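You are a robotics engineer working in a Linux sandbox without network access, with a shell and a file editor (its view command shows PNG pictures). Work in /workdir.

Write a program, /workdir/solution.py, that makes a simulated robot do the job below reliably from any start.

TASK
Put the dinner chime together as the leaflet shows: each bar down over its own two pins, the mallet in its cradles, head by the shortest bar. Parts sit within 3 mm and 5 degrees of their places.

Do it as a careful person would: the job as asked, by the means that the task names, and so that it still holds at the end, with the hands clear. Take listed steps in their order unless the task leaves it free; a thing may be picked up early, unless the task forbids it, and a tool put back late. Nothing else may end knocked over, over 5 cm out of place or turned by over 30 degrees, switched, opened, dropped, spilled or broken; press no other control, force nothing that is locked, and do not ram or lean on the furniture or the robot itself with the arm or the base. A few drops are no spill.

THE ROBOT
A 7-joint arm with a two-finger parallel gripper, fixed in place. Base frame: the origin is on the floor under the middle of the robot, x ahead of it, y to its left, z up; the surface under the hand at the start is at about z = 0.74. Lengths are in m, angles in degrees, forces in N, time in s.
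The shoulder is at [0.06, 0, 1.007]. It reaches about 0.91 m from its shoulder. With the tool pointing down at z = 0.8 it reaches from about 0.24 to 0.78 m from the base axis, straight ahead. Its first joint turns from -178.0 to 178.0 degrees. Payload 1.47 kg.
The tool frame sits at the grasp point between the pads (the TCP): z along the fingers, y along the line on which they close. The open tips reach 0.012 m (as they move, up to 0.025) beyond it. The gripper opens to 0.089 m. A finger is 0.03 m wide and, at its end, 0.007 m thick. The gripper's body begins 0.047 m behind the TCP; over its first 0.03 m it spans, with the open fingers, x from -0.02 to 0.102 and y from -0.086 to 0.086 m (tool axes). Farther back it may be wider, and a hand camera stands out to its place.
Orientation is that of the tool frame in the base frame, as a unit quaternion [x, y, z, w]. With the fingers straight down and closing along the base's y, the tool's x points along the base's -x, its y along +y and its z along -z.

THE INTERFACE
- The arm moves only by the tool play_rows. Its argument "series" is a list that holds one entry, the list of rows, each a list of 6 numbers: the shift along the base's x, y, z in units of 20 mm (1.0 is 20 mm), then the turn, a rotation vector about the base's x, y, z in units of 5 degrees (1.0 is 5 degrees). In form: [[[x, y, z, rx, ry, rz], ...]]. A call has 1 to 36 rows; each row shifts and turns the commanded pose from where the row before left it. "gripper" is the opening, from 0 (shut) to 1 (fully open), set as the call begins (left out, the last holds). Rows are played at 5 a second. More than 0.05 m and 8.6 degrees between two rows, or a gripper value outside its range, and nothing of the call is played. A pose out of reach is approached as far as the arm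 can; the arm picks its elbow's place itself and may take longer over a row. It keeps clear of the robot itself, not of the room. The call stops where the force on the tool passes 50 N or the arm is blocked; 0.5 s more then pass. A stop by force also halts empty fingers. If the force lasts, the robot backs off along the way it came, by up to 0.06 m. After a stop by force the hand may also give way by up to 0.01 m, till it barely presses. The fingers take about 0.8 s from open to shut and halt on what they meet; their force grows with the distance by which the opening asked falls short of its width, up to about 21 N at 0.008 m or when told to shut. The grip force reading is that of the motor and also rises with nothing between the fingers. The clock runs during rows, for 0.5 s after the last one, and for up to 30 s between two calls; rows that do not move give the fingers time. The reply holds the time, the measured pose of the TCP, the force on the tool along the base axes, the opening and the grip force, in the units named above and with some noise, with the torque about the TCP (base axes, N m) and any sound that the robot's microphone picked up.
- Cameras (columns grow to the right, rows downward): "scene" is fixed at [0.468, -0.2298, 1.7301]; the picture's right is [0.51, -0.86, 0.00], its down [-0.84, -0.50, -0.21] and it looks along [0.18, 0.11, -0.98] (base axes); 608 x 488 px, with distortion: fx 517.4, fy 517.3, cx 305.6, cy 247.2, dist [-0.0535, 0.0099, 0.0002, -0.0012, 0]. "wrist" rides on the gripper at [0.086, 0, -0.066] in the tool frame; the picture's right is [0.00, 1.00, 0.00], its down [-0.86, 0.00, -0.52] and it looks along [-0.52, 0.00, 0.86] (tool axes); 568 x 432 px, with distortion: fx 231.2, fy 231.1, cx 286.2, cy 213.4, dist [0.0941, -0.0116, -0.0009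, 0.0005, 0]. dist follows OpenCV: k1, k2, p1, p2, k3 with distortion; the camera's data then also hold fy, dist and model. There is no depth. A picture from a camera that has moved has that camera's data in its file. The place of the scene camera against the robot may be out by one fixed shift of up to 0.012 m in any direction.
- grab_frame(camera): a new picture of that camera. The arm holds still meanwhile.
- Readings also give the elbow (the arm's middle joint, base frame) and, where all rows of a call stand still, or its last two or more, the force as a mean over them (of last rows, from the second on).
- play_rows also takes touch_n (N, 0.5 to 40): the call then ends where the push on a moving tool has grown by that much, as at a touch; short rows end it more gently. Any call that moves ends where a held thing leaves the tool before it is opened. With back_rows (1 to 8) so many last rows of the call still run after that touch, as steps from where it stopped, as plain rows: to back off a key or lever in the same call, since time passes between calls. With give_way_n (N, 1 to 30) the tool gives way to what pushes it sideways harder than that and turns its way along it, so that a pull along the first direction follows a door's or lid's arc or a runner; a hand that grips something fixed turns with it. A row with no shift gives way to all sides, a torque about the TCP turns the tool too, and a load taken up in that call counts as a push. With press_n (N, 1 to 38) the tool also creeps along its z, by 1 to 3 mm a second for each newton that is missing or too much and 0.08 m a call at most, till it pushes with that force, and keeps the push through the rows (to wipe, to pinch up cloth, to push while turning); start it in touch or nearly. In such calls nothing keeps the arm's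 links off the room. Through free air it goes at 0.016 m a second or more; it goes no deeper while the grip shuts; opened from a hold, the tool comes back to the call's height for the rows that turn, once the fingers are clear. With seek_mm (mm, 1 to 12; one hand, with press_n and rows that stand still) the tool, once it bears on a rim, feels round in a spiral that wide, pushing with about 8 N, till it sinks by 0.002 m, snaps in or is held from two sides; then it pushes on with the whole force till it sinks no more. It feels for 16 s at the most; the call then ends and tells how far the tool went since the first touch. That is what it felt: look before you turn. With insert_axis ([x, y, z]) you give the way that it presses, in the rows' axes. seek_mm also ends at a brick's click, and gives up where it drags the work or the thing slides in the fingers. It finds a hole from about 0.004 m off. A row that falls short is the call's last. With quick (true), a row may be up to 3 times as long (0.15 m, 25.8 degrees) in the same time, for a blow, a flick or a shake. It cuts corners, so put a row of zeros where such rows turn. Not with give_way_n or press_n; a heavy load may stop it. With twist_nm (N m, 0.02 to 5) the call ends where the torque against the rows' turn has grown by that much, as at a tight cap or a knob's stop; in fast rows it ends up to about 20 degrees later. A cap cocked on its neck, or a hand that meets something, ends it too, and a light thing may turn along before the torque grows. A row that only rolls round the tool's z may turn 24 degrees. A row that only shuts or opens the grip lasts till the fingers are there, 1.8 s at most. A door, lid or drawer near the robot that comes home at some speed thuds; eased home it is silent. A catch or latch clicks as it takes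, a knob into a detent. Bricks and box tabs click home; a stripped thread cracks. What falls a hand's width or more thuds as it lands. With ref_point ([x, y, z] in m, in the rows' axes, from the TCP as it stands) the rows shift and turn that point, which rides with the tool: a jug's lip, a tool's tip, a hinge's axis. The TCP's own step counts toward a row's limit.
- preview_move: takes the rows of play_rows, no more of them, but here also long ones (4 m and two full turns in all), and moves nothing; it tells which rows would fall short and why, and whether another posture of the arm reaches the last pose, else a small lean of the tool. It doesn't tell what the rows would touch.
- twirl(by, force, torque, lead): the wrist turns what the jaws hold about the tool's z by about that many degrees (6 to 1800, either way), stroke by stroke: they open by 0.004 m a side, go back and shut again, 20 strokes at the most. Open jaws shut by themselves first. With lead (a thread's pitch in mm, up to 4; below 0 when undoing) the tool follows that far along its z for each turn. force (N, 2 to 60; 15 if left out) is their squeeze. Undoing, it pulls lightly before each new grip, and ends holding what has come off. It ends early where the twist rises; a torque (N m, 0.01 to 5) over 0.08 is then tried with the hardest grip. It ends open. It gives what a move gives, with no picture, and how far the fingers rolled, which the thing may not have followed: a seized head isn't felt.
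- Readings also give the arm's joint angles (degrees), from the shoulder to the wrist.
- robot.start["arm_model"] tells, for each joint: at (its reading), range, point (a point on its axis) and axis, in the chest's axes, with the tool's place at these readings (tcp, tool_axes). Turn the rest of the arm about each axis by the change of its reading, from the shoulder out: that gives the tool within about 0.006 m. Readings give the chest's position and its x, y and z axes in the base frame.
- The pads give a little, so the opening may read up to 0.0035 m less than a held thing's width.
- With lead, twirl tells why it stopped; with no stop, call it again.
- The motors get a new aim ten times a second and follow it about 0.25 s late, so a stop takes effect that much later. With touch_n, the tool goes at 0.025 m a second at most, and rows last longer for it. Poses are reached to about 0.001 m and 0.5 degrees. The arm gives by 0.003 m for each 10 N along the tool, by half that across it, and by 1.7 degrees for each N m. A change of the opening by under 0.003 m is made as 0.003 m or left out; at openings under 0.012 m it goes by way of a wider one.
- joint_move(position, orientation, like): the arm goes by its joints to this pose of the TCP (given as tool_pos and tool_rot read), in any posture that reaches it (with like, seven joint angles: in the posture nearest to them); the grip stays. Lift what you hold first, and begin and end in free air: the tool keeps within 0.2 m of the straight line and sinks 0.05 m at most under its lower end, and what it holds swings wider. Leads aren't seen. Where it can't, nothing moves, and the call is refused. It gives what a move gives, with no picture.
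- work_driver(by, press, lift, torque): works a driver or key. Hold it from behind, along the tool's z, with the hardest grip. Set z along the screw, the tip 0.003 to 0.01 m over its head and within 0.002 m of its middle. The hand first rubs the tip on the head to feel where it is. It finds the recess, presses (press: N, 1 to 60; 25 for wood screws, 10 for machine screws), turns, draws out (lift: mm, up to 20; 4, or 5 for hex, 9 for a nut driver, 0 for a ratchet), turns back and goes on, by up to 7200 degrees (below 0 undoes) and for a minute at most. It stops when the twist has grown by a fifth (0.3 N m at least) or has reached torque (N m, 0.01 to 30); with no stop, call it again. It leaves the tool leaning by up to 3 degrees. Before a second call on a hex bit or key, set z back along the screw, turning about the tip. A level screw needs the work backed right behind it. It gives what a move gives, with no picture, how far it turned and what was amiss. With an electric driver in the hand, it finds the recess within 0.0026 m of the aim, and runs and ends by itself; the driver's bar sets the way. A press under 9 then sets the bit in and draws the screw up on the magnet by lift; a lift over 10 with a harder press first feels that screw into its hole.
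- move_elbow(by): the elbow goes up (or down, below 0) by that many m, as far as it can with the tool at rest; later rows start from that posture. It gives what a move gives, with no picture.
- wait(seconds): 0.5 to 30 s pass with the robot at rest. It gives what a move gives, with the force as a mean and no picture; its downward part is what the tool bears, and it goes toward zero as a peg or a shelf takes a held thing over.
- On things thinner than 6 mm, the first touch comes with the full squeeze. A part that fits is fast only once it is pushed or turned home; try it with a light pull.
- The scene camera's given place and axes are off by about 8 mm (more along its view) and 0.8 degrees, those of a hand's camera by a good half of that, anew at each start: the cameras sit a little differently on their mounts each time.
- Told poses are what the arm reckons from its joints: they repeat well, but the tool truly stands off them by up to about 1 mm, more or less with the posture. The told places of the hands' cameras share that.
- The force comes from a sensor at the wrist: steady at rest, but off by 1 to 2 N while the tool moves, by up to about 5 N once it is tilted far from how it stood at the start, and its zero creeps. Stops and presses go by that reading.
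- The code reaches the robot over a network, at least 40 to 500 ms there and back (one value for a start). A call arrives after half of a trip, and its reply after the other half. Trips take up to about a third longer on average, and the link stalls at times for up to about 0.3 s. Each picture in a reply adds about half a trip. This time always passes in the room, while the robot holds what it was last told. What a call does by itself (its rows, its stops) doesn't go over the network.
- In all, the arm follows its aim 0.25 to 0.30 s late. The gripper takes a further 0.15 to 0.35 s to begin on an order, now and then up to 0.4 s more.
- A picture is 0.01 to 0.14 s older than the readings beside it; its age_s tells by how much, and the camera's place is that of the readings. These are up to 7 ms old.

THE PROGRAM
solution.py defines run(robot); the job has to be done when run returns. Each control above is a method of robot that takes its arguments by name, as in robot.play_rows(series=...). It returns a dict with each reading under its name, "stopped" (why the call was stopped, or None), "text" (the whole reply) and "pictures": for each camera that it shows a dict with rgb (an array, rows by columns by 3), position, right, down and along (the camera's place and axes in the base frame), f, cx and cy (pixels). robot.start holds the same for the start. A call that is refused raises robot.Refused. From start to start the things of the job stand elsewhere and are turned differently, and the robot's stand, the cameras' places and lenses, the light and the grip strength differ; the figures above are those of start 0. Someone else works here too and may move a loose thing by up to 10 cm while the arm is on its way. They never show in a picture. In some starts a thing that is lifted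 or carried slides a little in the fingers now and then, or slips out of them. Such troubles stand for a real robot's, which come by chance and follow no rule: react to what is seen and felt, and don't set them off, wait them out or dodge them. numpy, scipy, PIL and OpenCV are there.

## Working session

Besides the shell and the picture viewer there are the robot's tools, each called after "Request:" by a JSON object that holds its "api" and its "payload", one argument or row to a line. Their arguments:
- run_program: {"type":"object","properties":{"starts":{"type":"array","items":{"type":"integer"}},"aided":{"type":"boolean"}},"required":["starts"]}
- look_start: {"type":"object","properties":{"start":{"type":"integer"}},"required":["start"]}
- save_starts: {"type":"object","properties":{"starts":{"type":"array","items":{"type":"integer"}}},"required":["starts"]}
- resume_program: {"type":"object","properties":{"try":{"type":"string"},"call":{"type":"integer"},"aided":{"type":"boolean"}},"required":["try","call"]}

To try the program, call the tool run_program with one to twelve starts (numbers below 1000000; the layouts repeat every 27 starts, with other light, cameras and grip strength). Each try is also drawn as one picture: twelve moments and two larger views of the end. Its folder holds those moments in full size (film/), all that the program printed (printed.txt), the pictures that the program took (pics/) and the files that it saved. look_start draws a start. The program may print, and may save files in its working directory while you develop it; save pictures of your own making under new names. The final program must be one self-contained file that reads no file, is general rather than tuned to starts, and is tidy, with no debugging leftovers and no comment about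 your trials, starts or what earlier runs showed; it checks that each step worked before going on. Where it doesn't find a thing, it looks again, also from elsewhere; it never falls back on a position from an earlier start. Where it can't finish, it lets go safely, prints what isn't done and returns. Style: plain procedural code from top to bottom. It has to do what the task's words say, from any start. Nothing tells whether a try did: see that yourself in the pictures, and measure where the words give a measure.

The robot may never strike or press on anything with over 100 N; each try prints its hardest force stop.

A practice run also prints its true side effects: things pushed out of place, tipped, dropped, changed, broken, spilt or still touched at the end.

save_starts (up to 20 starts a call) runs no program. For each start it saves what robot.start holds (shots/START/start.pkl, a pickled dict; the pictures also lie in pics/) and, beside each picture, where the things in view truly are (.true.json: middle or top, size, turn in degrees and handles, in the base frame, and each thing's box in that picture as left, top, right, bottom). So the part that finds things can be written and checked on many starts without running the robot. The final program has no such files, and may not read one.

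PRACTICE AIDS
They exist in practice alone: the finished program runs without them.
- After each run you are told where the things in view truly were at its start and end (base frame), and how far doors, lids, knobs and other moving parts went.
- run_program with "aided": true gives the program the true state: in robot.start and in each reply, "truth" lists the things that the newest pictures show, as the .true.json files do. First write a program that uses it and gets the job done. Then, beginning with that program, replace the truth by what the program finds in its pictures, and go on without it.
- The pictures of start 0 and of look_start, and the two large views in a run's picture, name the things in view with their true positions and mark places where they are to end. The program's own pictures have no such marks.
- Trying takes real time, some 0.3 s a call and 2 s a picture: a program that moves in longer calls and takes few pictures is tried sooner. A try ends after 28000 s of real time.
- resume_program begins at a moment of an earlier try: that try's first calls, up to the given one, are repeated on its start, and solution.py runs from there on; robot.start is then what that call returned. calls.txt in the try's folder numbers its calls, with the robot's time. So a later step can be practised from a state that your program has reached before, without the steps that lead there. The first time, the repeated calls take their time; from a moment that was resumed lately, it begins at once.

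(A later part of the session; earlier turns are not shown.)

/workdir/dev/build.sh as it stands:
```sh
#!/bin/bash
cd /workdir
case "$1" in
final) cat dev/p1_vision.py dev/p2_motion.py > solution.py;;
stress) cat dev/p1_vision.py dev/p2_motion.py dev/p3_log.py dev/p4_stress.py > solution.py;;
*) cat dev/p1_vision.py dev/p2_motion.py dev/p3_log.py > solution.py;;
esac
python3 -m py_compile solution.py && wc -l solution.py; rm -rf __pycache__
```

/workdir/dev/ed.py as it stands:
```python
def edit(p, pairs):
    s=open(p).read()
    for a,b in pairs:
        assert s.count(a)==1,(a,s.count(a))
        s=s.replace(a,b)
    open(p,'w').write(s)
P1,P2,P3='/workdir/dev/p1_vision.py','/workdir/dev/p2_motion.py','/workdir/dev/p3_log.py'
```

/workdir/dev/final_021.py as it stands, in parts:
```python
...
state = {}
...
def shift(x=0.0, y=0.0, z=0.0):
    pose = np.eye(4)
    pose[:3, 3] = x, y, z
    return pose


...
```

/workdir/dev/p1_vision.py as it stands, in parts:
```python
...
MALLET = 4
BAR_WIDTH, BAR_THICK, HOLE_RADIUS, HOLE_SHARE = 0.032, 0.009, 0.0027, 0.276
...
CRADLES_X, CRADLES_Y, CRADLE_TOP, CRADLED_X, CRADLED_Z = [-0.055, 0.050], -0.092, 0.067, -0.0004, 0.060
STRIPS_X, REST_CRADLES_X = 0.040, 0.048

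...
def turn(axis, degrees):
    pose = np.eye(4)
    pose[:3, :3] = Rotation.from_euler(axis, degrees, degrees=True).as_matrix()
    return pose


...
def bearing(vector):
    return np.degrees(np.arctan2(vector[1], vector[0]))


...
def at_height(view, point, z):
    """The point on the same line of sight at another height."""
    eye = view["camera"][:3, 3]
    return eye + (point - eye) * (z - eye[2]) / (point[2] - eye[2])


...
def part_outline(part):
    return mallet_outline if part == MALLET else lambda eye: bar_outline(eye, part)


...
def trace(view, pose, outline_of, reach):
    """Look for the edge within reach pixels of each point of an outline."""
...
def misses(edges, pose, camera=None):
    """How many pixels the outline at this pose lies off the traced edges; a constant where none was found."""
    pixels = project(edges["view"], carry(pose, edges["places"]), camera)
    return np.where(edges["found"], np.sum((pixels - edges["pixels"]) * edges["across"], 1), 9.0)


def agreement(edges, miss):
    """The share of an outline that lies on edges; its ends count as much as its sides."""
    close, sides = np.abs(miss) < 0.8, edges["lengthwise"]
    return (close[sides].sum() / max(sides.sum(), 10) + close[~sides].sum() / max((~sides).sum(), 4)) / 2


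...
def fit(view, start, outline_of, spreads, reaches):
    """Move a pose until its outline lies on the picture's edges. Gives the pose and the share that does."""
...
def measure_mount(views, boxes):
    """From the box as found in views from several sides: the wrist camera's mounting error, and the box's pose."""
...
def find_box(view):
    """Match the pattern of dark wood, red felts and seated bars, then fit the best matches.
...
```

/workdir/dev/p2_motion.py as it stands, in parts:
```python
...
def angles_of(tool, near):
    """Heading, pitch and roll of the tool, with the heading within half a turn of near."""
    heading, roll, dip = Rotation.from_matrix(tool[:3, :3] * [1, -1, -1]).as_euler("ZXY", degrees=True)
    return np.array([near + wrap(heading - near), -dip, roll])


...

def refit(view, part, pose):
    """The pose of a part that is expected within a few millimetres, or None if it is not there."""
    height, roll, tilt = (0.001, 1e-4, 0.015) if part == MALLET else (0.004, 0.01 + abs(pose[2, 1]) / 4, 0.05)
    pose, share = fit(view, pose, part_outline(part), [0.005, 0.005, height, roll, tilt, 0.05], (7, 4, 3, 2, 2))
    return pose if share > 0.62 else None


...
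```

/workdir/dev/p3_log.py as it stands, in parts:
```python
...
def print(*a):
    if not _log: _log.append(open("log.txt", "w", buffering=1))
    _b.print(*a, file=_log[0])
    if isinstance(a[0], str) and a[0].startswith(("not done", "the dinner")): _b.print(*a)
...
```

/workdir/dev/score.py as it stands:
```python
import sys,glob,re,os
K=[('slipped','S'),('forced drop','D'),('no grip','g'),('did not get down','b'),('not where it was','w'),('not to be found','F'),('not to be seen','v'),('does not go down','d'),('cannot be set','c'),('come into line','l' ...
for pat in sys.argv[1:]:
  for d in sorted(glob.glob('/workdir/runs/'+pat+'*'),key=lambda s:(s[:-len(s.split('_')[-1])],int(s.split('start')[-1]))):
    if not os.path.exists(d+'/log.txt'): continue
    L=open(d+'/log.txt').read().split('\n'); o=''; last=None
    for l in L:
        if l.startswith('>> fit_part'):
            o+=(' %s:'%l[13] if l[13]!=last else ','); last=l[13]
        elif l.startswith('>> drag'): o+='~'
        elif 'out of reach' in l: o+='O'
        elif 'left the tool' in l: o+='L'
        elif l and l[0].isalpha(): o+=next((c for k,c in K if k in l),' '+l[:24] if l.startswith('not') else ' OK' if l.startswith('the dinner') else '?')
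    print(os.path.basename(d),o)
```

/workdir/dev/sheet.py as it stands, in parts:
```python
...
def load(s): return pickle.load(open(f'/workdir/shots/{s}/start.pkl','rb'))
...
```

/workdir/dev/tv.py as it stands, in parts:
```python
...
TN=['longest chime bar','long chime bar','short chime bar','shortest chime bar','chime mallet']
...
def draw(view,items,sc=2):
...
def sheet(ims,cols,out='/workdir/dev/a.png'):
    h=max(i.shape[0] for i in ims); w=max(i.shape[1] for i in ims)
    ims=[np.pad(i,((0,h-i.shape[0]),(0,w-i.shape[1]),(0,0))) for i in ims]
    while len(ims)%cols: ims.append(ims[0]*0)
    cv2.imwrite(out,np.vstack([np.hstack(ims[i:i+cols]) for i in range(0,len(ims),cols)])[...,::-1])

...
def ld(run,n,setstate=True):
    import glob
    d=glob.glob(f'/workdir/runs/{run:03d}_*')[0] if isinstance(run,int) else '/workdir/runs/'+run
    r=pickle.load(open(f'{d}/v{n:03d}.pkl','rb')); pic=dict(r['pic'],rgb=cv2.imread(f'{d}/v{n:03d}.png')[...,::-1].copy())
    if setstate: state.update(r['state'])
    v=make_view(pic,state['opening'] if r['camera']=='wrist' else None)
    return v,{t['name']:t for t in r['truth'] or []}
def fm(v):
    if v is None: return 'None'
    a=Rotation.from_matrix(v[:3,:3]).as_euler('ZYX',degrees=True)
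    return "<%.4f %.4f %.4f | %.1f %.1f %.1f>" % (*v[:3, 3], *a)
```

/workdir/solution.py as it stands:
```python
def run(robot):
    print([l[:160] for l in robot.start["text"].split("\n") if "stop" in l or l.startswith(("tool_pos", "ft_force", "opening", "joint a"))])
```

```bash
cd /workdir && cp dev/final_021.py solution.py && python3 - <<'E'
exec(open('/workdir/dev/tv.py').read()); exec(open('/workdir/dev/p2_motion.py').read())
import glob
for f in sorted(glob.glob('/workdir/runs/022_start213/pics/*wrist.json')):
    j=json.load(open(f)); c=shift(*j['position']); c[:3,:3]=np.array([j['right'],j['down'],j['along']]).T
    t=c@np.linalg.inv(state['mount']); print(f[-14:-11],np.round(t[:3,3],4),np.round(angles_of(t,0),1))
E
```

```text
000 [ 0.4386 -0.1473  1.0416] [179.9  -0.    0. ]
003 [ 0.6026 -0.1491  0.8594] [-67.6  24.9   0.1]
005 [ 0.5667 -0.1719  0.8898] [-18.7  24.9  -0.1]
008 [ 0.5684 -0.196   0.8605] [31.1 25.1 -0.1]
014 [ 0.6341 -0.4294  0.8627] [-0.6 25.   0.4]
017 [ 0.6364 -0.4299  0.8294] [-0.1 25.3  0.2]
019 [ 0.6364 -0.4303  0.809 ] [-0.1 25.3  0.2]
022 [ 0.6367 -0.43    0.7781] [-0.6 25.3  0.3]
026 [ 0.6362 -0.429   0.8029] [-0.6 25.3  0.3]
030 [ 0.5233 -0.168   0.8538] [-83.3  25.3  -0.4]
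032 [ 0.5226 -0.1684  0.8352] [-83.2  24.8  -0.2]
036 [ 0.5229 -0.1682  0.816 ] [-83.3  25.1   0.2]
041 [ 0.5228 -0.1685  0.8563] [-83.3  25.1   0.3]
047 [0.4935 0.0226 0.8654] [15.1 25.1 -0.1]
050 [0.4992 0.0221 0.8258] [15.2 24.   0.1]
052 [0.4994 0.0226 0.8063] [14.6 23.4  0. ]
055 [0.499  0.0222 0.775 ] [14.6 23.4  0.1]
058 [0.499  0.0219 0.8003] [14.9 23.4  0.1]
062 [ 0.5686 -0.1635  0.8533] [-82.9  24.1  -0.1]
065 [ 0.5687 -0.1631  0.8365] [-83.4  22.3  -0.1]
068 [ 0.5689 -0.1637  0.8196] [-83.4  22.3  -0.1]
073 [ 0.5689 -0.1638  0.8605] [-83.4  22.3  -0.1]
078 [ 0.61   -0.3589  0.8603] [ 1.5 24.9  0.1]
082 [ 0.6352 -0.3607  0.8285] [ 0.  26.5 -0. ]
084 [ 0.6359 -0.3596  0.8095] [-0.5 26.2  0.6]
087 [ 0.6371 -0.3604  0.7797] [-0.5 25.6  0.4]
090 [ 0.6364 -0.3605  0.8037] [-0.5 25.6  0.3]
094 [ 0.6142 -0.1564  0.8539] [-83.1  25.6   0.1]
096 [ 0.6143 -0.1579  0.8401] [-83.   24.9  -0. ]
099 [ 0.614  -0.1584  0.8209] [-83.5  24.5   0.2]
104 [ 0.6136 -0.1585  0.8616] [-83.5  24.5   0.2]
109 [0.454  0.0828 0.8612] [15.  25.  -0.1]
112 [0.4816 0.0904 0.8254] [14.5 22.6 -0.3]
115 [0.4804 0.0892 0.8057] [15.  23.8 -0.1]
117 [0.4797 0.0895 0.7755] [15.  23.8 -0.1]
120 [0.4795 0.0895 0.8004] [15.  23.8 -0.1]
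124 [ 0.66   -0.1517  0.8537] [-82.8  24.5  -0.1]
126 [ 0.6602 -0.1517  0.8325] [-83.8  23.    0.3]
129 [ 0.66   -0.1504  0.832 ] [-83.   22.2  -0.1]
132 [ 0.6596 -0.1499  0.8154] [-83.   22.8  -0.1]
137 [ 0.6594 -0.1501  0.8568] [-83.1  22.9  -0.1]
142 [ 0.5697 -0.5801  0.8603] [-62.   25.1  -0. ]
145 [ 0.5906 -0.6117  0.8204] [-62.1  26.8   0.1]
147 [ 0.59   -0.6119  0.8007] [-62.1  27.2  -0.2]
150 [ 0.5901 -0.6111  0.7701] [-62.1  27.2  -0.2]
153 [ 0.59   -0.6108  0.7952] [-62.1  26.9   0.2]
156 [ 0.5973 -0.2725  0.859 ] [-173.1   30.5    4.9]
159 [ 0.5964 -0.2742  0.8403] [-173.2   29.6    5.5]
161 [ 0.5965 -0.2733  0.8404] [-173.2   29.6    5.5]
164 [ 0.5969 -0.2735  0.8204] [-173.2   29.8    4.8]
168 [ 0.5972 -0.2739  0.8609] [-173.2   29.8    4.8]
171 [ 0.5663 -0.1723  0.8795] [-19.1  25.2   0.2]
```

```bash
cd /workdir && cat > dev/t34.py <<'E'
import glob,re,sys,numpy as np
R=[];Fz=[]
for d in [d for p in sys.argv[1:] for d in sorted(glob.glob('/workdir/runs/'+p+'*'))]:
    tr={};L=open(d+'/log.txt').read().split('\n');part=None
    for i,l in enumerate(L):
        m=re.match(r"\s+TRUTH (\w+) chime bar \((.*)\)",l)
        if m: tr[['longest','long','short','shortest'].index(m[1])]=eval(m[2])
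        m=re.match(r">> pick \((\d)",l)
        if m: part=int(m[1]); k=0; z=None
        m=re.match(r"  refit = <(.*)\|(.*)>",l)
        if m and part is not None and part<4:
            k+=1
            if k==1 and tr[part][2]<2: z=float(m[1].split()[2])-tr[part][0][2]; R.append([z*1e3,*map(float,m[2].split()[1:]),tr[part][0][2]])
        if "{'gripper': 0.0}" in l and part is not None:
            F=eval(re.search(r'F (\[.*?\])',l)[1])
            if part<4 and z is not None: Fz.append((z*1e3,F[2]))
            part=None
        if l.startswith('  pick ='): part=None
R=np.array(R); Fz=np.array(Fz); print(len(R),np.unique(R[:,3],return_counts=True))
for i,n in enumerate(('z mm','slope','roll')): print(n,np.percentile(R[:,i],[0,2,10,50,90,98,100]).round(1))
for a,b in ((-9,-3),(-3,-2),(-2,-1),(-1,9)): s=Fz[(Fz[:,0]>=a)&(Fz[:,0]<b)]; print(a,b,len(s),np.percentile(s[:,1],[50,90,100]).round(1) if len(s) else '')
E
python3 dev/t34.py 009_ 013_ 016_ 020_
```

```text
224 (array([0.756, 0.765]), array([223,   1]))
z mm [-2.4 -1.9 -1.2  1.2  2.5  3.4  5.3]
slope [-2.5 -1.6 -1.1  0.2  1.2  1.7  2.4]
roll [-5.3 -3.4 -0.8  0.1  1.4  4.6  6.6]
-9 -3 0 
-3 -2 3 [0.6 0.6 0.6]
-2 -1 24 [0.1 1.  3. ]
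-1 9 197 [0.  0.6 3.4]
```

```bash
cd /workdir && cat > /tmp/e4.py <<'E'
exec(open('/workdir/dev/ed.py').read())
edit(P1,[('STRIPS_X, REST_CRADLES_X = 0.040, 0.048','STRIPS_X, STRIPS_TOP, REST_CRADLES_X = 0.040, 0.012, 0.048')])
edit(P2,[('''def refit(view, part, pose):
''','''def laid_flat(view, bar, pose):
    """A picture tells heights only roughly, so a bar that seems to lie on the table or a rest is fitted just there."""
    for z in state["table"] + np.array([0, STRIPS_TOP]) + BAR_THICK / 2:
        if abs(pose[2, 3] - z) < 0.0045 and abs(pose[2, 0]) < 0.05 and abs(pose[2, 1]) < 0.14:
            flat = shift(*at_height(view, pose[:3, 3], z)) @ turn("z", bearing(pose[:3, 0]))
            return fit(view, flat, part_outline(bar), [0.002, 0.002, 1e-4, 1e-4, 1e-4, 0.02], (3, 2))[0]
    return pose


def refit(view, part, pose):
'''),('''    return pose if share > 0.62 else None
''','''    if share <= 0.62:
        return None
    return pose if part == MALLET else laid_flat(view, part, pose)
''')])
E
python3 /tmp/e4.py; dev/build.sh; cat > dev/t35.py <<'E'
exec(open('/workdir/dev/tv.py').read()); exec(open('/workdir/dev/p2_motion.py').read())
import glob,re,os
lf=laid_flat; R=[]
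for d in [d for p in sys.argv[1:] for d in sorted(glob.glob('/workdir/runs/'+p+'*'))]:
    part=None
    for l in open(d+'/log.txt'):
        m=re.match(r'\s+#(\d+) picture',l)
        if m: n=int(m[1])
        m=re.match(r">> pick \((\d)",l)
        if m: part=int(m[1])
        if l.startswith('  pick ='): part=None
        if l.startswith('  refit = <') and part is not None and part<4:
            v,T=ld(os.path.basename(d),n); t=T.get(TN[part])
            if t is None: continue
            laid_flat=lambda v,b,p:p; a=refit(v,part,state['last_seen'][part])
            if a is None: continue
            b=lf(v,part,a); row=[t['tilt'],b is not a,t['centre'][2]]
            for p in (a,b):
                e=(p[:3,3]-t['centre'])*1e3; row+=[abs(e@p[:3,0]),abs(e@p[:3,1]),e[2]]
            R.append(row)
R=np.array(R); f=R[R[:,0]<2]; print(len(R),'flat',len(f),'snapped',f[:,1].sum(),'| tilted',(R[:,0]>=2).sum(),'snapped',R[(R[:,0]>=2)&(R[:,1]>0)][:,[0,2,5,8]].round(3).tolist())
for i,nm in enumerate(('along','across','z')): print(nm,np.percentile(f[:,3+i],[0,2,50,90,98,100]).round(1),'->',np.percentile(f[:,6+i],[0,2,50,90,98,100]).round(1))
E
timeout 570 python3 dev/t35.py 011_ 012_ 013_ 016_ 020_
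```

```text
1228 solution.py
1107 flat 932 snapped 903.0 | tilted 175 snapped [[180.0, 0.744, 2.336, 0.466], [180.0, 0.744, 2.053, 0.588], [180.0, 0.744, 1.664, 0.547], [7.0, 0.748, 0.738, -3.278], [7.0, 0.748, 1.075, -3.21], [180.0, 0.744, 0.834, 0.634], [180.0, 0.744, 1.445, 0.686], [180.0, 0.744, 1.269, 0.783], [180.0, 0.744, -1.352, 0.49], [180.0, 0.744, 0.327, 0.624], [180.0, 0.744, 0.395, 0.65], [180.0, 0.744, 0.932, 0.7], [180.0, 0.744, 0.963, 0.617], [180.0, 0.744, 0.656, 0.61], [180.0, 0.744, 1.132, 0.692], [180.0, 0.744, 1.945, 0.545], [180.0, 0.744, 1.477, 0.646], [180.0, 0.744, 1.508, 0.534], [169.0, 0.748, 0.682, -3.444], [169.0, 0.748, 0.23, -3.444], [169.0, 0.747, 0.878, -2.42], [180.0, 0.744, 3.808, 0.491], [180.0, 0.744, 1.575, 0.633], [180.0, 0.744, 1.908, 0.657], [180.0, 0.756, 2.833, 0.612], [180.0, 0.756, 2.578, 0.643], [180.0, 0.756, 2.652, 0.606], [180.0, 0.756, 2.53, 0.607], [180.0, 0.756, 2.34, 0.632], [180.0, 0.756, 2.131, 0.668], [180.0, 0.756, 3.715, 0.612], [180.0, 0.756, 3.077, 0.601], [180.0, 0.756, 2.606, 0.604], [180.0, 0.756, 3.322, 0.606], [180.0, 0.756, 2.928, 0.632], [180.0, 0.756, 2.642, 0.616], [180.0, 0.756, 2.909, 0.625], [180.0, 0.756, 2.56, 0.652], [180.0, 0.756, 2.171, 0.658], [180.0, 0.756, 4.047, 0.61], [180.0, 0.756, 3.557, 0.62], [180.0, 0.756, 2.406, 0.626], [180.0, 0.756, 2.739, 0.623], [180.0, 0.756, 2.782, 0.658], [180.0, 0.756, 2.928, 0.618], [180.0, 0.756, 2.78, 0.612], [180.0, 0.756, 2.3, 0.646], [180.0, 0.756, 2.134, 0.678], [180.0, 0.756, 3.13, 0.601], [180.0, 0.756, 3.321, 0.63], [180.0, 0.756, 2.716, 0.616], [180.0, 0.756, 3.196, 0.615], [180.0, 0.756, 3.021, 0.651], [180.0, 0.756, 3.019, 0.633], [180.0, 0.744, 1.228, 0.476], [180.0, 0.744, 0.862, 0.441], [180.0, 0.744, 0.814, 0.443], [180.0, 0.744, -0.697, 0.393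], [180.0, 0.744, -0.615, 0.421], [180.0, 0.744, 0.84, 0.417], [180.0, 0.744, 1.402, 0.54], [180.0, 0.744, 1.425, 0.453], [180.0, 0.744, 1.108, 0.459], [180.0, 0.744, 0.954, 0.524], [180.0, 0.744, 1.546, 0.5], [180.0, 0.744, 1.373, 0.575], [180.0, 0.744, 1.289, 0.553], [180.0, 0.744, 1.404, 0.6], [180.0, 0.744, 0.979, 0.665], [180.0, 0.744, 1.492, 0.553], [180.0, 0.744, 1.435, 0.516], [180.0, 0.756, 2.044, 0.511], [180.0, 0.756, 2.168, 0.545], [180.0, 0.756, 2.412, 0.533], [180.0, 0.744, 3.134, 0.484], [180.0, 0.744, 1.973, 0.463], [180.0, 0.744, -0.673, 0.374], [180.0, 0.744, -0.511, 0.376], [180.0, 0.744, 0.33, 0.465], [180.0, 0.744, 1.364, 0.641], [180.0, 0.744, 1.445, 0.668], [180.0, 0.744, 1.343, 0.764], [180.0, 0.744, 1.566, 0.65], [180.0, 0.744, 1.698, 0.702], [180.0, 0.744, 1.693, 0.668], [180.0, 0.756, -0.504, 0.518], [180.0, 0.756, 0.119, 0.543], [180.0, 0.756, 2.147, 0.585], [180.0, 0.756, 1.862, 0.588], [180.0, 0.756, 1.608, 0.598], [180.0, 0.756, -0.479, 0.467], [180.0, 0.756, -0.945, 0.453], [180.0, 0.756, 1.743, 0.621], [180.0, 0.756, -0.119, 0.402], [180.0, 0.756, -0.611, 0.417], [180.0, 0.756, 0.027, 0.395], [180.0, 0.744, -1.423, 0.478], [180.0, 0.744, -1.087, 0.469], [180.0, 0.744, 0.002, 0.578]]
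along [0.  0.  0.5 1.2 1.8 5. ] -> [0.  0.  0.5 1.2 1.8 5.6]
across [0.  0.  0.4 1.  1.5 2.2] -> [0.  0.  0.4 1.  1.5 2. ]
z [-4.6 -1.5  1.2  2.3  3.   4.5] -> [-4.6  0.3  0.5  0.7  0.9  4.3]
```

Request:
{"api": "run_program", "payload": {
  "starts": [213,305,306,307,313,314,315,316,317,318,321,322],
  "aided": true
}}

```text
start 213: the program ran to its end; ended at 312 s after 141 calls; force stops 0; side effects: none; picture: runs/026_start213/film.png
truly, at the start (base frame, m): dinner chime box middle [0.594, -0.183, 0.772], turned 7.0 degrees; longest chime bar middle [0.64, -0.43, 0.756], turned -90.0 degrees; long chime bar middle [0.502, 0.022, 0.756], turned -75.0 degrees; short chime bar middle [0.64, -0.36, 0.756], turned -90.0 degrees; shortest chime bar middle [0.484, 0.09, 0.756], turned -75.0 degrees; chime mallet middle [0.586, -0.604, 0.75], turned 118.0 degrees; left bar rest middle [0.493, 0.056, 0.746], turned -75.0 degrees; right bar rest middle [0.595, -0.395, 0.754], turned -90.0 degrees
truly, at the end (base frame, m): dinner chime box middle [0.594, -0.183, 0.772], turned 7.0 degrees; longest chime bar middle [0.524, -0.172, 0.794], turned -173.0 degrees; long chime bar middle [0.568, -0.167, 0.794], turned -173.0 degrees; short chime bar middle [0.615, -0.161, 0.794], turned -173.0 degrees; shortest chime bar middle [0.66, -0.154, 0.794], turned -173.0 degrees; chime mallet middle [0.605, -0.275, 0.8], turned 7.0 degrees; left bar rest middle [0.493, 0.056, 0.746], turned -75.0 degrees
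the dinner chime is together

start 305: the program ran to its end; ended at 236 s after 131 calls; force stops 0; side effects: none; picture: runs/026_start305/film.png
truly, at the start (base frame, m): dinner chime box middle [0.564, -0.171, 0.772], turned -81.0 degrees; longest chime bar middle [0.577, -0.426, 0.756], turned -92.0 degrees; long chime bar middle [0.653, 0.038, 0.756], turned -126.0 degrees; short chime bar middle [0.58, -0.356, 0.756], turned -92.0 degrees; shortest chime bar middle [0.695, 0.094, 0.756], turned -126.0 degrees; chime mallet middle [0.46, -0.406, 0.763], turned -92.0 degrees; right bar rest middle [0.534, -0.39, 0.754], turned -92.0 degrees
truly, at the end (base frame, m): dinner chime box middle [0.564, -0.171, 0.772], turned -81.0 degrees; longest chime bar middle [0.574, -0.101, 0.794], turned -81.0 degrees; long chime bar middle [0.581, -0.145, 0.794], turned -81.0 degrees; short chime bar middle [0.588, -0.191, 0.794], turned -81.0 degrees; shortest chime bar middle [0.595, -0.236, 0.794], turned -81.0 degrees; chime mallet middle [0.473, -0.185, 0.8], turned -81.0 degrees
the dinner chime is together

start 306: the program ran to its end; ended at 213 s after 139 calls; force stops 0; side effects: none; picture: runs/026_start306/film.png
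truly, at the start (base frame, m): dinner chime box middle [0.657, -0.237, 0.772], turned -92.0 degrees; longest chime bar middle [0.54, -0.491, 0.756], turned -84.0 degrees; long chime bar middle [0.593, 0.001, 0.756], turned -100.0 degrees; short chime bar middle [0.533, -0.422, 0.756], turned -84.0 degrees; shortest chime bar middle [0.605, 0.07, 0.756], turned -100.0 degrees; chime mallet middle [0.42, -0.488, 0.763], turned -84.0 degrees; right bar rest middle [0.491, -0.461, 0.754], turned -84.0 degrees
truly, at the end (base frame, m): dinner chime box middle [0.657, -0.237, 0.772], turned -92.0 degrees; longest chime bar middle [0.681, -0.169, 0.794], turned -93.0 degrees; long chime bar middle [0.679, -0.215, 0.794], turned -93.0 degrees; short chime bar middle [0.677, -0.26, 0.794], turned -92.0 degrees; shortest chime bar middle [0.675, -0.307, 0.794], turned -92.0 degrees; chime mallet middle [0.566, -0.233, 0.8], turned -93.0 degrees
the dinner chime is together

start 307: the program ran to its end; ended at 229 s after 131 calls; force stops 0; side effects: none; picture: runs/026_start307/film.png
truly, at the start (base frame, m): dinner chime box middle [0.587, -0.182, 0.772], turned -94.0 degrees; longest chime bar middle [0.608, -0.453, 0.756], turned -67.0 degrees; long chime bar middle [0.649, 0.043, 0.756], turned -58.0 degrees; short chime bar middle [0.58, -0.389, 0.756], turned -67.0 degrees; shortest chime bar middle [0.613, 0.103, 0.756], turned -58.0 degrees; chime mallet middle [0.493, -0.486, 0.763], turned -67.0 degrees; left bar rest middle [0.631, 0.073, 0.746], turned -58.0 degrees; right bar rest middle [0.553, -0.439, 0.754], turned -67.0 degrees
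truly, at the end (base frame, m): dinner chime box middle [0.587, -0.182, 0.772], turned -94.0 degrees; longest chime bar middle [0.612, -0.115, 0.794], turned -94.0 degrees; long chime bar middle [0.61, -0.16, 0.794], turned -93.0 degrees; short chime bar middle [0.607, -0.206, 0.794], turned -94.0 degrees; shortest chime bar middle [0.604, -0.252, 0.794], turned -94.0 degrees; chime mallet middle [0.496, -0.176, 0.8], turned -94.0 degrees
the dinner chime is together

start 313: the program ran to its end; ended at 279 s after 135 calls; force stops 0; side effects: none; picture: runs/026_start313/film.png
truly, at the start (base frame, m): dinner chime box middle [0.571, -0.233, 0.772], turned 83.0 degrees; longest chime bar middle [0.661, -0.513, 0.756], turned -105.0 degrees; long chime bar middle [0.563, -0.04, 0.756], turned -125.0 degrees; short chime bar middle [0.68, -0.446, 0.756], turned -105.0 degrees; shortest chime bar middle [0.603, 0.017, 0.756], turned -125.0 degrees; chime mallet middle [0.551, -0.467, 0.763], turned -105.0 degrees
truly, at the end (base frame, m): dinner chime box middle [0.571, -0.233, 0.772], turned 83.0 degrees; longest chime bar middle [0.544, -0.3, 0.794], turned -97.0 degrees; long chime bar middle [0.549, -0.255, 0.794], turned -97.0 degrees; short chime bar middle [0.555, -0.208, 0.794], turned -97.0 degrees; shortest chime bar middle [0.561, -0.162, 0.794], turned -97.0 degrees; chime mallet middle [0.663, -0.245, 0.8], turned 83.0 degrees
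the dinner chime is together

start 314: the program ran to its end; ended at 536 s after 373 calls; force stops 0; side effects: none; picture: runs/026_start314/film.png
truly, at the start (base frame, m): dinner chime box middle [0.622, -0.268, 0.772], turned -86.0 degrees; longest chime bar middle [0.71, -0.517, 0.756], turned -93.0 degrees; long chime bar middle [0.662, -0.09, 0.756], turned -90.0 degrees; short chime bar middle [0.714, -0.448, 0.756], turned -93.0 degrees; shortest chime bar middle [0.662, -0.02, 0.756], turned -90.0 degrees; chime mallet middle [0.379, -0.604, 0.75], turned 23.0 degrees; left bar rest middle [0.662, -0.055, 0.746], turned -90.0 degrees
truly, at the end (base frame, m): dinner chime box middle [0.622, -0.268, 0.772], turned -86.0 degrees; longest chime bar middle [0.637, -0.199, 0.794], turned -86.0 degrees; long chime bar middle [0.641, -0.244, 0.794], turned -86.0 degrees; short chime bar middle [0.643, -0.291, 0.794], turned -86.0 degrees; shortest chime bar middle [0.648, -0.336, 0.794], turned -86.0 degrees; chime mallet middle [0.53, -0.277, 0.8], turned -86.0 degrees
not done: mallet

start 315: the program ran to its end; ended at 251 s after 134 calls; force stops 0; side effects: none; picture: runs/026_start315/film.png
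truly, at the start (base frame, m): dinner chime box middle [0.639, -0.243, 0.772], turned -89.0 degrees; longest chime bar middle [0.655, -0.495, 0.756], turned -83.0 degrees; long chime bar middle [0.477, -0.064, 0.756], turned -104.0 degrees; short chime bar middle [0.647, -0.426, 0.756], turned -83.0 degrees; shortest chime bar middle [0.493, 0.004, 0.756], turned -104.0 degrees; chime mallet middle [0.44, -0.371, 0.75], turned -108.0 degrees; right bar rest middle [0.606, -0.466, 0.754], turned -83.0 degrees
truly, at the end (base frame, m): dinner chime box middle [0.639, -0.243, 0.772], turned -89.0 degrees; longest chime bar middle [0.658, -0.174, 0.794], turned -89.0 degrees; long chime bar middle [0.659, -0.22, 0.794], turned -89.0 degrees; short chime bar middle [0.66, -0.266, 0.794], turned -89.0 degrees; shortest chime bar middle [0.66, -0.311, 0.794], turned -89.0 degrees; chime mallet middle [0.547, -0.244, 0.8], turned -89.0 degrees
the dinner chime is together

start 316: the program ran to its end; ended at 248 s after 156 calls; force stops 0; side effects: none; picture: runs/026_start316/film.png
truly, at the start (base frame, m): dinner chime box middle [0.575, -0.274, 0.772], turned -84.0 degrees; longest chime bar middle [0.684, -0.541, 0.756], turned -77.0 degrees; long chime bar middle [0.611, -0.052, 0.756], turned -84.0 degrees; short chime bar middle [0.669, -0.473, 0.756], turned -77.0 degrees; shortest chime bar middle [0.604, 0.018, 0.756], turned -84.0 degrees; chime mallet middle [0.396, -0.491, 0.75], turned -39.0 degrees
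truly, at the end (base frame, m): dinner chime box middle [0.512, -0.319, 0.772], turned -84.0 degrees; longest chime bar middle [0.525, -0.247, 0.794], turned -84.0 degrees; long chime bar middle [0.531, -0.294, 0.794], turned -84.0 degrees; short chime bar middle [0.535, -0.34, 0.794], turned -84.0 degrees; shortest chime bar middle [0.541, -0.386, 0.794], turned -84.0 degrees; chime mallet middle [0.421, -0.33, 0.8], turned -84.0 degrees
the dinner chime is together

start 317: the program ran to its end; ended at 244 s after 154 calls; force stops 0; side effects: none; picture: runs/026_start317/film.png
truly, at the start (base frame, m): dinner chime box middle [0.596, -0.181, 0.772], turned 80.0 degrees; longest chime bar middle [0.623, -0.442, 0.756], turned -74.0 degrees; long chime bar middle [0.705, 0.035, 0.756], turned -65.0 degrees; short chime bar middle [0.603, -0.375, 0.756], turned -74.0 degrees; shortest chime bar middle [0.675, 0.098, 0.756], turned -65.0 degrees; chime mallet middle [0.505, -0.461, 0.763], turned -74.0 degrees; right bar rest middle [0.57, -0.421, 0.754], turned -74.0 degrees
truly, at the end (base frame, m): dinner chime box middle [0.596, -0.181, 0.772], turned 80.0 degrees; longest chime bar middle [0.565, -0.246, 0.794], turned -100.0 degrees; long chime bar middle [0.573, -0.2, 0.794], turned -100.0 degrees; short chime bar middle [0.581, -0.155, 0.794], turned -100.0 degrees; shortest chime bar middle [0.589, -0.11, 0.794], turned -100.0 degrees; chime mallet middle [0.687, -0.197, 0.8], turned 80.0 degrees
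the dinner chime is together

start 318: the program ran to its end; ended at 309 s after 161 calls; force stops 0; side effects: none; picture: runs/026_start318/film.png
truly, at the start (base frame, m): dinner chime box middle [0.598, -0.215, 0.772], turned -95.0 degrees; longest chime bar middle [0.724, -0.468, 0.756], turned -62.0 degrees; long chime bar middle [0.636, -0.027, 0.756], turned -55.0 degrees; short chime bar middle [0.691, -0.406, 0.756], turned -62.0 degrees; shortest chime bar middle [0.596, 0.031, 0.756], turned -55.0 degrees; chime mallet middle [0.317, -0.43, 0.75], turned -15.0 degrees; left bar rest middle [0.616, 0.002, 0.746], turned -55.0 degrees
truly, at the end (base frame, m): dinner chime box middle [0.598, -0.215, 0.772], turned -95.0 degrees; longest chime bar middle [0.624, -0.148, 0.794], turned -95.0 degrees; long chime bar middle [0.62, -0.194, 0.794], turned -95.0 degrees; short chime bar middle [0.616, -0.239, 0.794], turned -95.0 degrees; shortest chime bar middle [0.612, -0.285, 0.794], turned -94.0 degrees; chime mallet middle [0.506, -0.207, 0.8], turned -95.0 degrees
the dinner chime is together

start 321: the program ran to its end; ended at 306 s after 148 calls; force stops 0; side effects: none; picture: runs/026_start321/film.png
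truly, at the start (base frame, m): dinner chime box middle [0.594, -0.183, 0.772], turned 7.0 degrees; longest chime bar middle [0.64, -0.43, 0.756], turned -90.0 degrees; long chime bar middle [0.502, 0.022, 0.756], turned -75.0 degrees; short chime bar middle [0.64, -0.36, 0.756], turned -90.0 degrees; shortest chime bar middle [0.484, 0.09, 0.756], turned -75.0 degrees; chime mallet middle [0.586, -0.604, 0.75], turned 118.0 degrees; left bar rest middle [0.493, 0.056, 0.746], turned -75.0 degrees
truly, at the end (base frame, m): dinner chime box middle [0.594, -0.183, 0.772], turned 7.0 degrees; longest chime bar middle [0.523, -0.171, 0.794], turned -173.0 degrees; long chime bar middle [0.569, -0.166, 0.794], turned -173.0 degrees; short chime bar middle [0.615, -0.16, 0.794], turned -173.0 degrees; shortest chime bar middle [0.66, -0.155, 0.794], turned -173.0 degrees; chime mallet middle [0.605, -0.274, 0.8], turned 7.0 degrees; left bar rest middle [0.493, 0.056, 0.746], turned -75.0 degrees
the dinner chime is together

start 322: the program ran to its end; ended at 293 s after 149 calls; force stops 0; side effects: none; picture: runs/026_start322/film.png
truly, at the start (base frame, m): dinner chime box middle [0.604, -0.187, 0.772], turned -83.0 degrees; longest chime bar middle [0.646, -0.469, 0.756], turned -99.0 degrees; long chime bar middle [0.654, 0.046, 0.756], turned -90.0 degrees; short chime bar middle [0.658, -0.399, 0.756], turned -99.0 degrees; shortest chime bar middle [0.654, 0.116, 0.756], turned -90.0 degrees; chime mallet middle [0.378, -0.434, 0.75], turned 135.0 degrees; left bar rest middle [0.654, 0.081, 0.746], turned -90.0 degrees
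truly, at the end (base frame, m): dinner chime box middle [0.604, -0.187, 0.772], turned -83.0 degrees; longest chime bar middle [0.616, -0.115, 0.794], turned -83.0 degrees; long chime bar middle [0.622, -0.162, 0.794], turned -83.0 degrees; short chime bar middle [0.627, -0.207, 0.794], turned -83.0 degrees; shortest chime bar middle [0.633, -0.253, 0.794], turned -83.0 degrees; chime mallet middle [0.513, -0.197, 0.8], turned -83.0 degrees
the dinner chime is together
```

```bash
cd /workdir; python3 dev/score.py 026_; python3 dev/merr.py 026_ | cut -c1-260; awk '/>> fit_part \(4, 0\)/{c++} c>=1' runs/026_start314/log.txt | grep -v '^    #.*rows' | cut -c1-170 | head -110
```

```text
026_start213  0: 1: 2: 3: 4: OK
026_start305  0: 1: 2: 3: 4: OK
026_start306  0: 1: 2: 3: 4: OK
026_start307  0: 1: 2: 3: 4: OK
026_start313  0: 1: 2: 3: 4: OK
026_start314  0: 1: 2:v, 3:d,d,, 4:,, not done: mallet
026_start315  0: 1: 2: 3: 4: OK
026_start316  0: 1: 2: 3: 4:L, OK
026_start317  0: 1: 2: 3: 4:LS, OK
026_start318  0:LS, 1: 2: 3: 4: OK
026_start321  0: 1: 2: 3: 4: OK
026_start322  0:, 1: 2:, 3: 4: OK
026_start213  (-0.0155, -0.0001, 0.0147) tip -28.5  ['#136 seen 0.0 true 0.3,-0.7', '#140 seen 0.3 true 0.2,-0.7']
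026_start305  (0.0054, 0.0001, 0.0252) tip 23.5  ['#128 seen -0.5 true 0.5,-0.1', '#130 seen 0.2 true 0.6,-0.1']
026_start306  (0.0041, -0.0001, 0.0247) tip 22.9  ['#134 seen -0.2 true 0.3,0.9', '#138 seen -0.0 true 0.5,0.9']
026_start307  (0.0058, 0.0001, 0.0242) tip 23.6  ['#128 seen -0.3 true -1.3,0.8', '#130 seen -0.5 true -1.2,0.8']
026_start313  (0.0056, 0.0004, 0.0242) tip 23.0  ['#130 seen -0.3 true -0.5,-0.8', '#134 seen 0.1 true -0.7,-0.8']
026_start314  (0.0049, 0.0004, 0.0246) tip 23.1  ['#325 seen 0.0 true 3.0,-0.4', '#368 seen 0.4 true 3.0,-0.4']
026_start315  (0.0048, 0.0001, 0.0258) tip 23.0  ['#131 seen -0.1 true 0.1,-0.0', '#133 seen 0.2 true 0.1,-0.0']
026_start316  (-0.0038, 0.0003, 0.0209) tip 29.4  ['#153 seen 0.7 true 1.1,0.4', '#155 seen 1.1 true 1.1,0.4']
026_start317  (-0.0054, 0.0001, 0.0230) tip 29.1  ['#149 seen 0.2 true 0.2,-0.4', '#153 seen 0.4 true 0.2,-0.4']
026_start318  (0.0041, -0.0004, 0.0278) tip 23.0  []
026_start321  (-0.0153, 0.0004, 0.0147) tip -33.2  ['#143 seen 0.9 true 0.1,0.3', '#147 seen 1.1 true 0.0,0.3']
026_start322  (-0.0163, 0.0001, 0.0144) tip -20.6  ['#144 seen -1.1 true -2.1,0.5', '#148 seen -0.8 true -2.1,0.5']
>> fit_part (4, 0)
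  find_parts = {0:<0.6379 -0.1990 0.7986 | 3.8 0.0 0.0>, 1:<0.6410 -0.2449 0.7986 | 3.8 0.0 0.0>, 2:<0.6440 -0.2908 0.7986 | 3.8 0.0 0.0>, 3:<0.6471 -0.3367 0.7986 | 3.8 
    #268 picture wrist
  find_parts = {0:<0.6379 -0.1990 0.7986 | 3.8 0.0 0.0>, 1:<0.6410 -0.2449 0.7986 | 3.8 0.0 0.0>, 2:<0.6440 -0.2908 0.7986 | 3.8 0.0 0.0>, 3:<0.6471 -0.3367 0.7986 | 3.8 
  off_seat = (0.4486, 0.0524)  (0.0s)
>> pick (4, <0.3786 -0.6055 0.7540 | 22.5 -2.4 -0.0>, 0)
  plan_grip = (<0.3635 -0.6118 0.7732 | 22.5 27.4 -0.0>, 0.0264, <0.0057 -0.0000 0.0246 | 0.0 25.0 0.0>)  (0.0s)
    #270 picture wrist
  refit = <0.3787 -0.6056 0.7545 | 22.5 -2.3 -0.0>  (0.0s)
  plan_grip = (<0.3635 -0.6118 0.7737 | 22.5 27.3 -0.0>, 0.0264, <0.0057 -0.0000 0.0246 | 0.0 25.0 0.0>)  (0.0s)
    #272 picture wrist
  refit = <0.3784 -0.6057 0.7541 | 22.5 -2.9 -0.0>  (0.0s)
    #274 picture wrist
  refit = <0.3786 -0.6059 0.7537 | 22.5 -3.5 -0.0>  (0.0s)
    #277 picture wrist
      TRUTH chime mallet ([0.38, -0.605, 0.775], 23.0, 9)
  measure_in_hand = True (0.0047, -0.0002, 0.0253) tip 24.3 <0.3789 -0.6060 0.7789 | 22.4 -3.1 -0.0> (0.0s)
  pick = True  (0.2s)
>> set_in (4)
  off_seat = (0.4489, 0.0281)  (0.0s)
    #280 picture wrist
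      TRUTH chime mallet ([0.53, -0.275, 0.835], -86.0, 9)
  measure_in_hand = True (0.0047, 0.0003, 0.0253) tip 23.8 <0.5302 -0.2742 0.8397 | -86.2 -0.5 0.1> (0.0s)
  find_box = None  (0.2s)
  update_box = True <0.6225 -0.2691 0.7441 | -86.2 0.0 -0.0> (0.2s)
  off_seat = (0.0008, 0.0360)  (0.0s)
    #282 picture wrist
      TRUTH chime mallet ([0.53, -0.277, 0.82], -86.0, 9)
  measure_in_hand = True (0.0045, 0.0003, 0.0253) tip 24.0 <0.5302 -0.2758 0.8248 | -86.2 0.0 -0.2> (0.0s)
  find_box = None  (0.2s)
  update_box = True <0.6222 -0.2707 0.7398 | -86.3 0.0 0.0> (0.2s)
  off_seat = (0.0006, 0.0250)  (0.0s)
    #284 picture wrist
      TRUTH chime mallet ([0.53, -0.276, 0.815], -86.0, 9)
  measure_in_hand = True (0.0047, 0.0002, 0.0254) tip 23.9 <0.5307 -0.2759 0.8197 | -86.2 0.1 0.4> (0.0s)
  find_box = None  (0.1s)
  update_box = True <0.6223 -0.2708 0.7398 | -86.3 -0.0 -0.0> (0.2s)
  off_seat = (0.0006, 0.0200)  (0.0s)
    #287 picture wrist
      TRUTH chime mallet ([0.53, -0.277, 0.8], -86.0, 9)
  measure_in_hand = True (0.0049, 0.0002, 0.0255) tip 23.3 <0.5311 -0.2766 0.8040 | -86.6 -0.7 -0.1> (0.0s)
  update_box = True <0.6223 -0.2712 0.7398 | -86.2 -0.0 -0.0> (0.0s)
  off_seat = (0.0010, 0.0049)  (0.0s)
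  set_in = True  (0.9s)
    #291 picture wrist
  find_box = None  (0.2s)
  update_box = True <0.6223 -0.2712 0.7398 | -86.2 -0.0 -0.0> (0.2s)
  refit = <0.5308 -0.2777 0.8042 | -86.4 0.4 -0.0>  (0.0s)
  off_seat = (0.0010, 0.0048)  (0.0s)
  is_seated = True  (0.0s)
  fit_part = True  (2.9s)
    #293 picture wrist
  find_box = <0.6250 -0.2714 0.7402 | -86.2 -0.0 0.0>  (0.2s)
  update_box = False <0.6223 -0.2712 0.7398 | -86.2 -0.0 -0.0> (0.3s)
    #295 picture wrist
  find_box = <0.6228 -0.2687 0.7447 | -86.1 0.0 0.0>  (0.2s)
    #297 picture wrist
  find_box = <0.6227 -0.2692 0.7448 | -86.2 -0.0 0.0>  (0.2s)
  update_box = True <0.6227 -0.2692 0.7448 | -86.2 -0.0 0.0> (0.3s)
  refit = <0.6379 -0.1994 0.8004 | 3.9 -0.2 -0.0>  (0.0s)
  off_seat = (0.0005, 0.0012)  (0.0s)
  is_seated = True  (0.0s)
  refit = <0.6414 -0.2442 0.8003 | 4.0 0.5 0.5>  (0.0s)
  off_seat = (0.0010, 0.0013)  (0.0s)
  is_seated = True  (0.0s)
  refit = <0.6435 -0.2912 0.8006 | 3.8 0.4 -0.0>  (0.0s)
  off_seat = (0.0007, 0.0016)  (0.0s)
  is_seated = True  (0.0s)
  refit = <0.6476 -0.3373 0.8003 | 3.9 -0.4 -0.1>  (0.0s)
  off_seat = (0.0008, 0.0012)  (0.0s)
  is_seated = True  (0.0s)
  refit = <0.5295 -0.2784 0.8046 | -86.9 0.8 0.0>  (0.0s)
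  off_seat = (0.0040, 0.0009)  (0.0s)
  is_seated = False  (0.0s)
    #299 picture wrist
  refit = <0.5307 -0.2776 0.8048 | -86.4 0.1 0.0>  (0.0s)
  off_seat = (0.0028, 0.0002)  (0.0s)
  is_seated = False  (0.0s)
>> fit_part (4, 0)
    #301 joint_move [0.4197, -0.1497, 1.0197] [-22.0, -17.0, -0.0, 126.0, 0.0, 71.0, 0.0] None
    #303 picture wrist
  find_box = <0.6222 -0.2714 0.7400 | -86.3 0.0 0.0>  (0.2s)
  update_box = True <0.6227 -0.2692 0.7448 | -86.2 -0.0 0.0> (0.3s)
  find_parts = {0:<0.6380 -0.1990 0.7993 | 3.8 -0.0 -0.0>, 1:<0.6411 -0.2449 0.7993 | 3.8 -0.0 -0.0>, 2:<0.6441 -0.2908 0.7993 | 3.8 -0.0 -0.0>, 3:<0.6472 -0.3367 0.7993 
  off_seat = (0.0033, 0.0004)  (0.0s)
    #304 picture wrist
  refit = <0.5305 -0.2781 0.8052 | -86.4 0.2 0.0>  (0.0s)
  off_seat = (0.0033, 0.0006)  (0.0s)
  is_seated = False  (0.0s)
>> pick (4, <0.5305 -0.2781 0.8045 | -86.4 0.2 0.0>, 0)
  plan_grip = (<0.5296 -0.2626 0.8244 | -86.4 24.8 0.0>, 0.0264, <0.0057 -0.0000 0.0246 | 0.0 25.0 0.0>)  (0.0s)
    #307 picture wrist
  refit = <0.5305 -0.2779 0.8051 | -86.4 0.1 0.0>  (0.0s)
  plan_grip = (<0.5295 -0.2624 0.8250 | -86.4 24.9 0.0>, 0.0264, <0.0057 -0.0000 0.0246 | 0.0 25.0 0.0>)  (0.0s)
    #309 picture wrist
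  refit = <0.5306 -0.2781 0.8053 | -86.4 0.1 0.0>  (0.0s)
    #311 picture wrist
  refit = <0.5305 -0.2778 0.8049 | -86.4 -0.3 0.0>  (0.0s)
    #314 picture wrist
      TRUTH chime mallet ([0.529, -0.278, 0.824], -86.0, 6)
  measure_in_hand = True (0.0055, 0.0001, 0.0249) tip 24.6 <0.5298 -0.2776 0.8292 | -86.2 -0.4 -0.2> (0.0s)
  pick = True  (0.2s)
>> set_in (4)
  off_seat = (0.0029, 0.0249)  (0.0s)
    #316 picture wrist
      TRUTH chime mallet ([0.53, -0.275, 0.821], -86.0, 6)
  measure_in_hand = True (0.0052, 0.0005, 0.0248) tip 24.7 <0.5308 -0.2747 0.8257 | -86.2 0.0 0.2> (0.0s)
  find_box = <0.6213 -0.2651 0.7398 | -86.2 -0.0 0.0>  (0.2s)
  update_box = True <0.6218 -0.2716 0.7398 | -86.3 -0.0 -0.0> (0.3s)
  off_seat = (0.0026, 0.0259)  (0.0s)
```

```bash
cd /workdir && head -32 runs/026_start314/log.txt | grep -v '^    #.*rows' | cut -c1-200; for d in runs/0{09,13,16,20,26}_*; do grep -m1 'measure_mount = (' $d/log.txt | sed 's/.*>, <//' | awk '{printf "%s ", $3}'; done; echo; cat > dev/t36.py <<'E'
exec(open('/workdir/dev/tv.py').read()); exec(open('/workdir/dev/p2_motion.py').read())
ims=[];views=[];boxes=[]
for n in (2,4,6):
    v,T=ld('026_start314',n); b=find_box(v); views.append(v); boxes.append(b)
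    e=trace(v,b,box_outline,2); print(fm(b),agreement(e,misses(e,b)))
    ims.append(draw(v,[(b,box_outline)]))
m=measure_mount(views,boxes); print(fm(m[0]),fm(m[1]))
sheet(ims,2)
E
python3 dev/t36.py
```

```text
      TRUTH dinner chime box ([0.622, -0.268, 0.772], -86.0, 0)
      TRUTH longest chime bar ([0.71, -0.517, 0.756], -93.0, 0)
      TRUTH long chime bar ([0.662, -0.09, 0.756], -90.0, 0)
      TRUTH short chime bar ([0.714, -0.448, 0.756], -93.0, 0)
      TRUTH shortest chime bar ([0.662, -0.02, 0.756], -90.0, 0)
      TRUTH chime mallet ([0.379, -0.604, 0.75], 23.0, 9)
      TRUTH left bar rest ([0.662, -0.055, 0.746], -90.0, 0)
  find_box = <0.6312 -0.2575 0.7425 | -85.6 0.2 0.4>  (1.0s)
    #3 picture wrist
      TRUTH leaflet ([0.901, -0.201, 0.873], -88.0, 0)
      TRUTH right bar rest ([0.667, -0.48, 0.754], -93.0, 0)
  find_box = <0.6180 -0.2624 0.7281 | -86.4 0.3 -0.2>  (0.7s)
    #5 picture wrist
  find_box = <0.6154 -0.2653 0.7294 | -86.4 0.4 -0.2>  (0.7s)
    #7 picture wrist
  find_box = <0.6154 -0.2701 0.7284 | -86.3 0.4 -0.5>  (0.7s)
  measure_mount = (<-0.0013 -0.0029 -0.0117 | 0.0 0.2 0.3>, <0.6203 -0.2674 0.7398 | -86.4 0.0 -0.0>)  (0.1s)
  find_parts = {}  (3.0s)
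  find_parts = {1:<0.6621 -0.0890 0.7585 | -1.0 -0.1 -0.2>, 3:<0.6632 -0.0183 0.7586 | -3.2 -2.5 2.3>}  (10.1s)
  find_parts = {1:<0.6613 -0.0892 0.7582 | -0.4 0.7 -0.4>}  (5.0s)
>> fit_part (0, 0)
    #9 joint_move [0.4203, -0.1494, 1.0195] [-22.0, -17.0, -0.0, 126.0, -0.0, 71.0, 0.0] None
  find_parts = {0:<0.7298 -0.5041 0.7499 | -3.1 -0.0 -0.0>, 2:<0.7379 -0.4297 0.7439 | -3.2 -0.1 -0.0>, 3:<0.6797 0.0123 0.7477 | -179.6 -0.2 0.0>, 1:<0.6757 -0.0723 0.7558 | 179.8 -0.1 0.0>, 4:<0.388
    #11 picture wrist
  find_parts = {0:<0.7099 -0.5174 0.7627 | 176.3 -0.1 -0.6>, 2:<0.7147 -0.4466 0.7621 | 176.7 -0.9 -6.4>}  (6.5s)
  off_seat = (0.3344, 0.0317)  (0.0s)
0.7401 0.7399 0.7399 0.7399 0.7400 0.7400 0.7399 0.7400 0.7400 0.7399 0.7398 0.7402 0.7401 0.7400 0.7399 0.7401 0.7400 0.7399 0.7400 0.7399 0.7401 0.7399 0.7399 0.7401 0.7400 0.7401 0.7399 0.7400 0.7400 0.7399 0.7400 0.7401 0.7399 0.7401 0.7400 0.7399 0.7400 0.7400 0.7401 0.7399 0.7401 0.7400 0.7400 0.7400 0.7400 0.7400 0.7401 0.7400 0.7401 0.7400 0.7400 0.7399 0.7398 0.7398 0.7400 0.7399 0.7400 0.7399 0.7399 0.7398 Traceback (most recent call last):
  File "/workdir/dev/t36.py", line 4, in <module>
    v,T=ld('026_start314',n); b=find_box(v); views.append(v); boxes.append(b)
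        ~~^^^^^^^^^^^^^^^^^^
  File "<string>", line 42, in ld
FileNotFoundError: [Errno 2] No such file or directory: '/workdir/runs/026_start314/v002.pkl'
```

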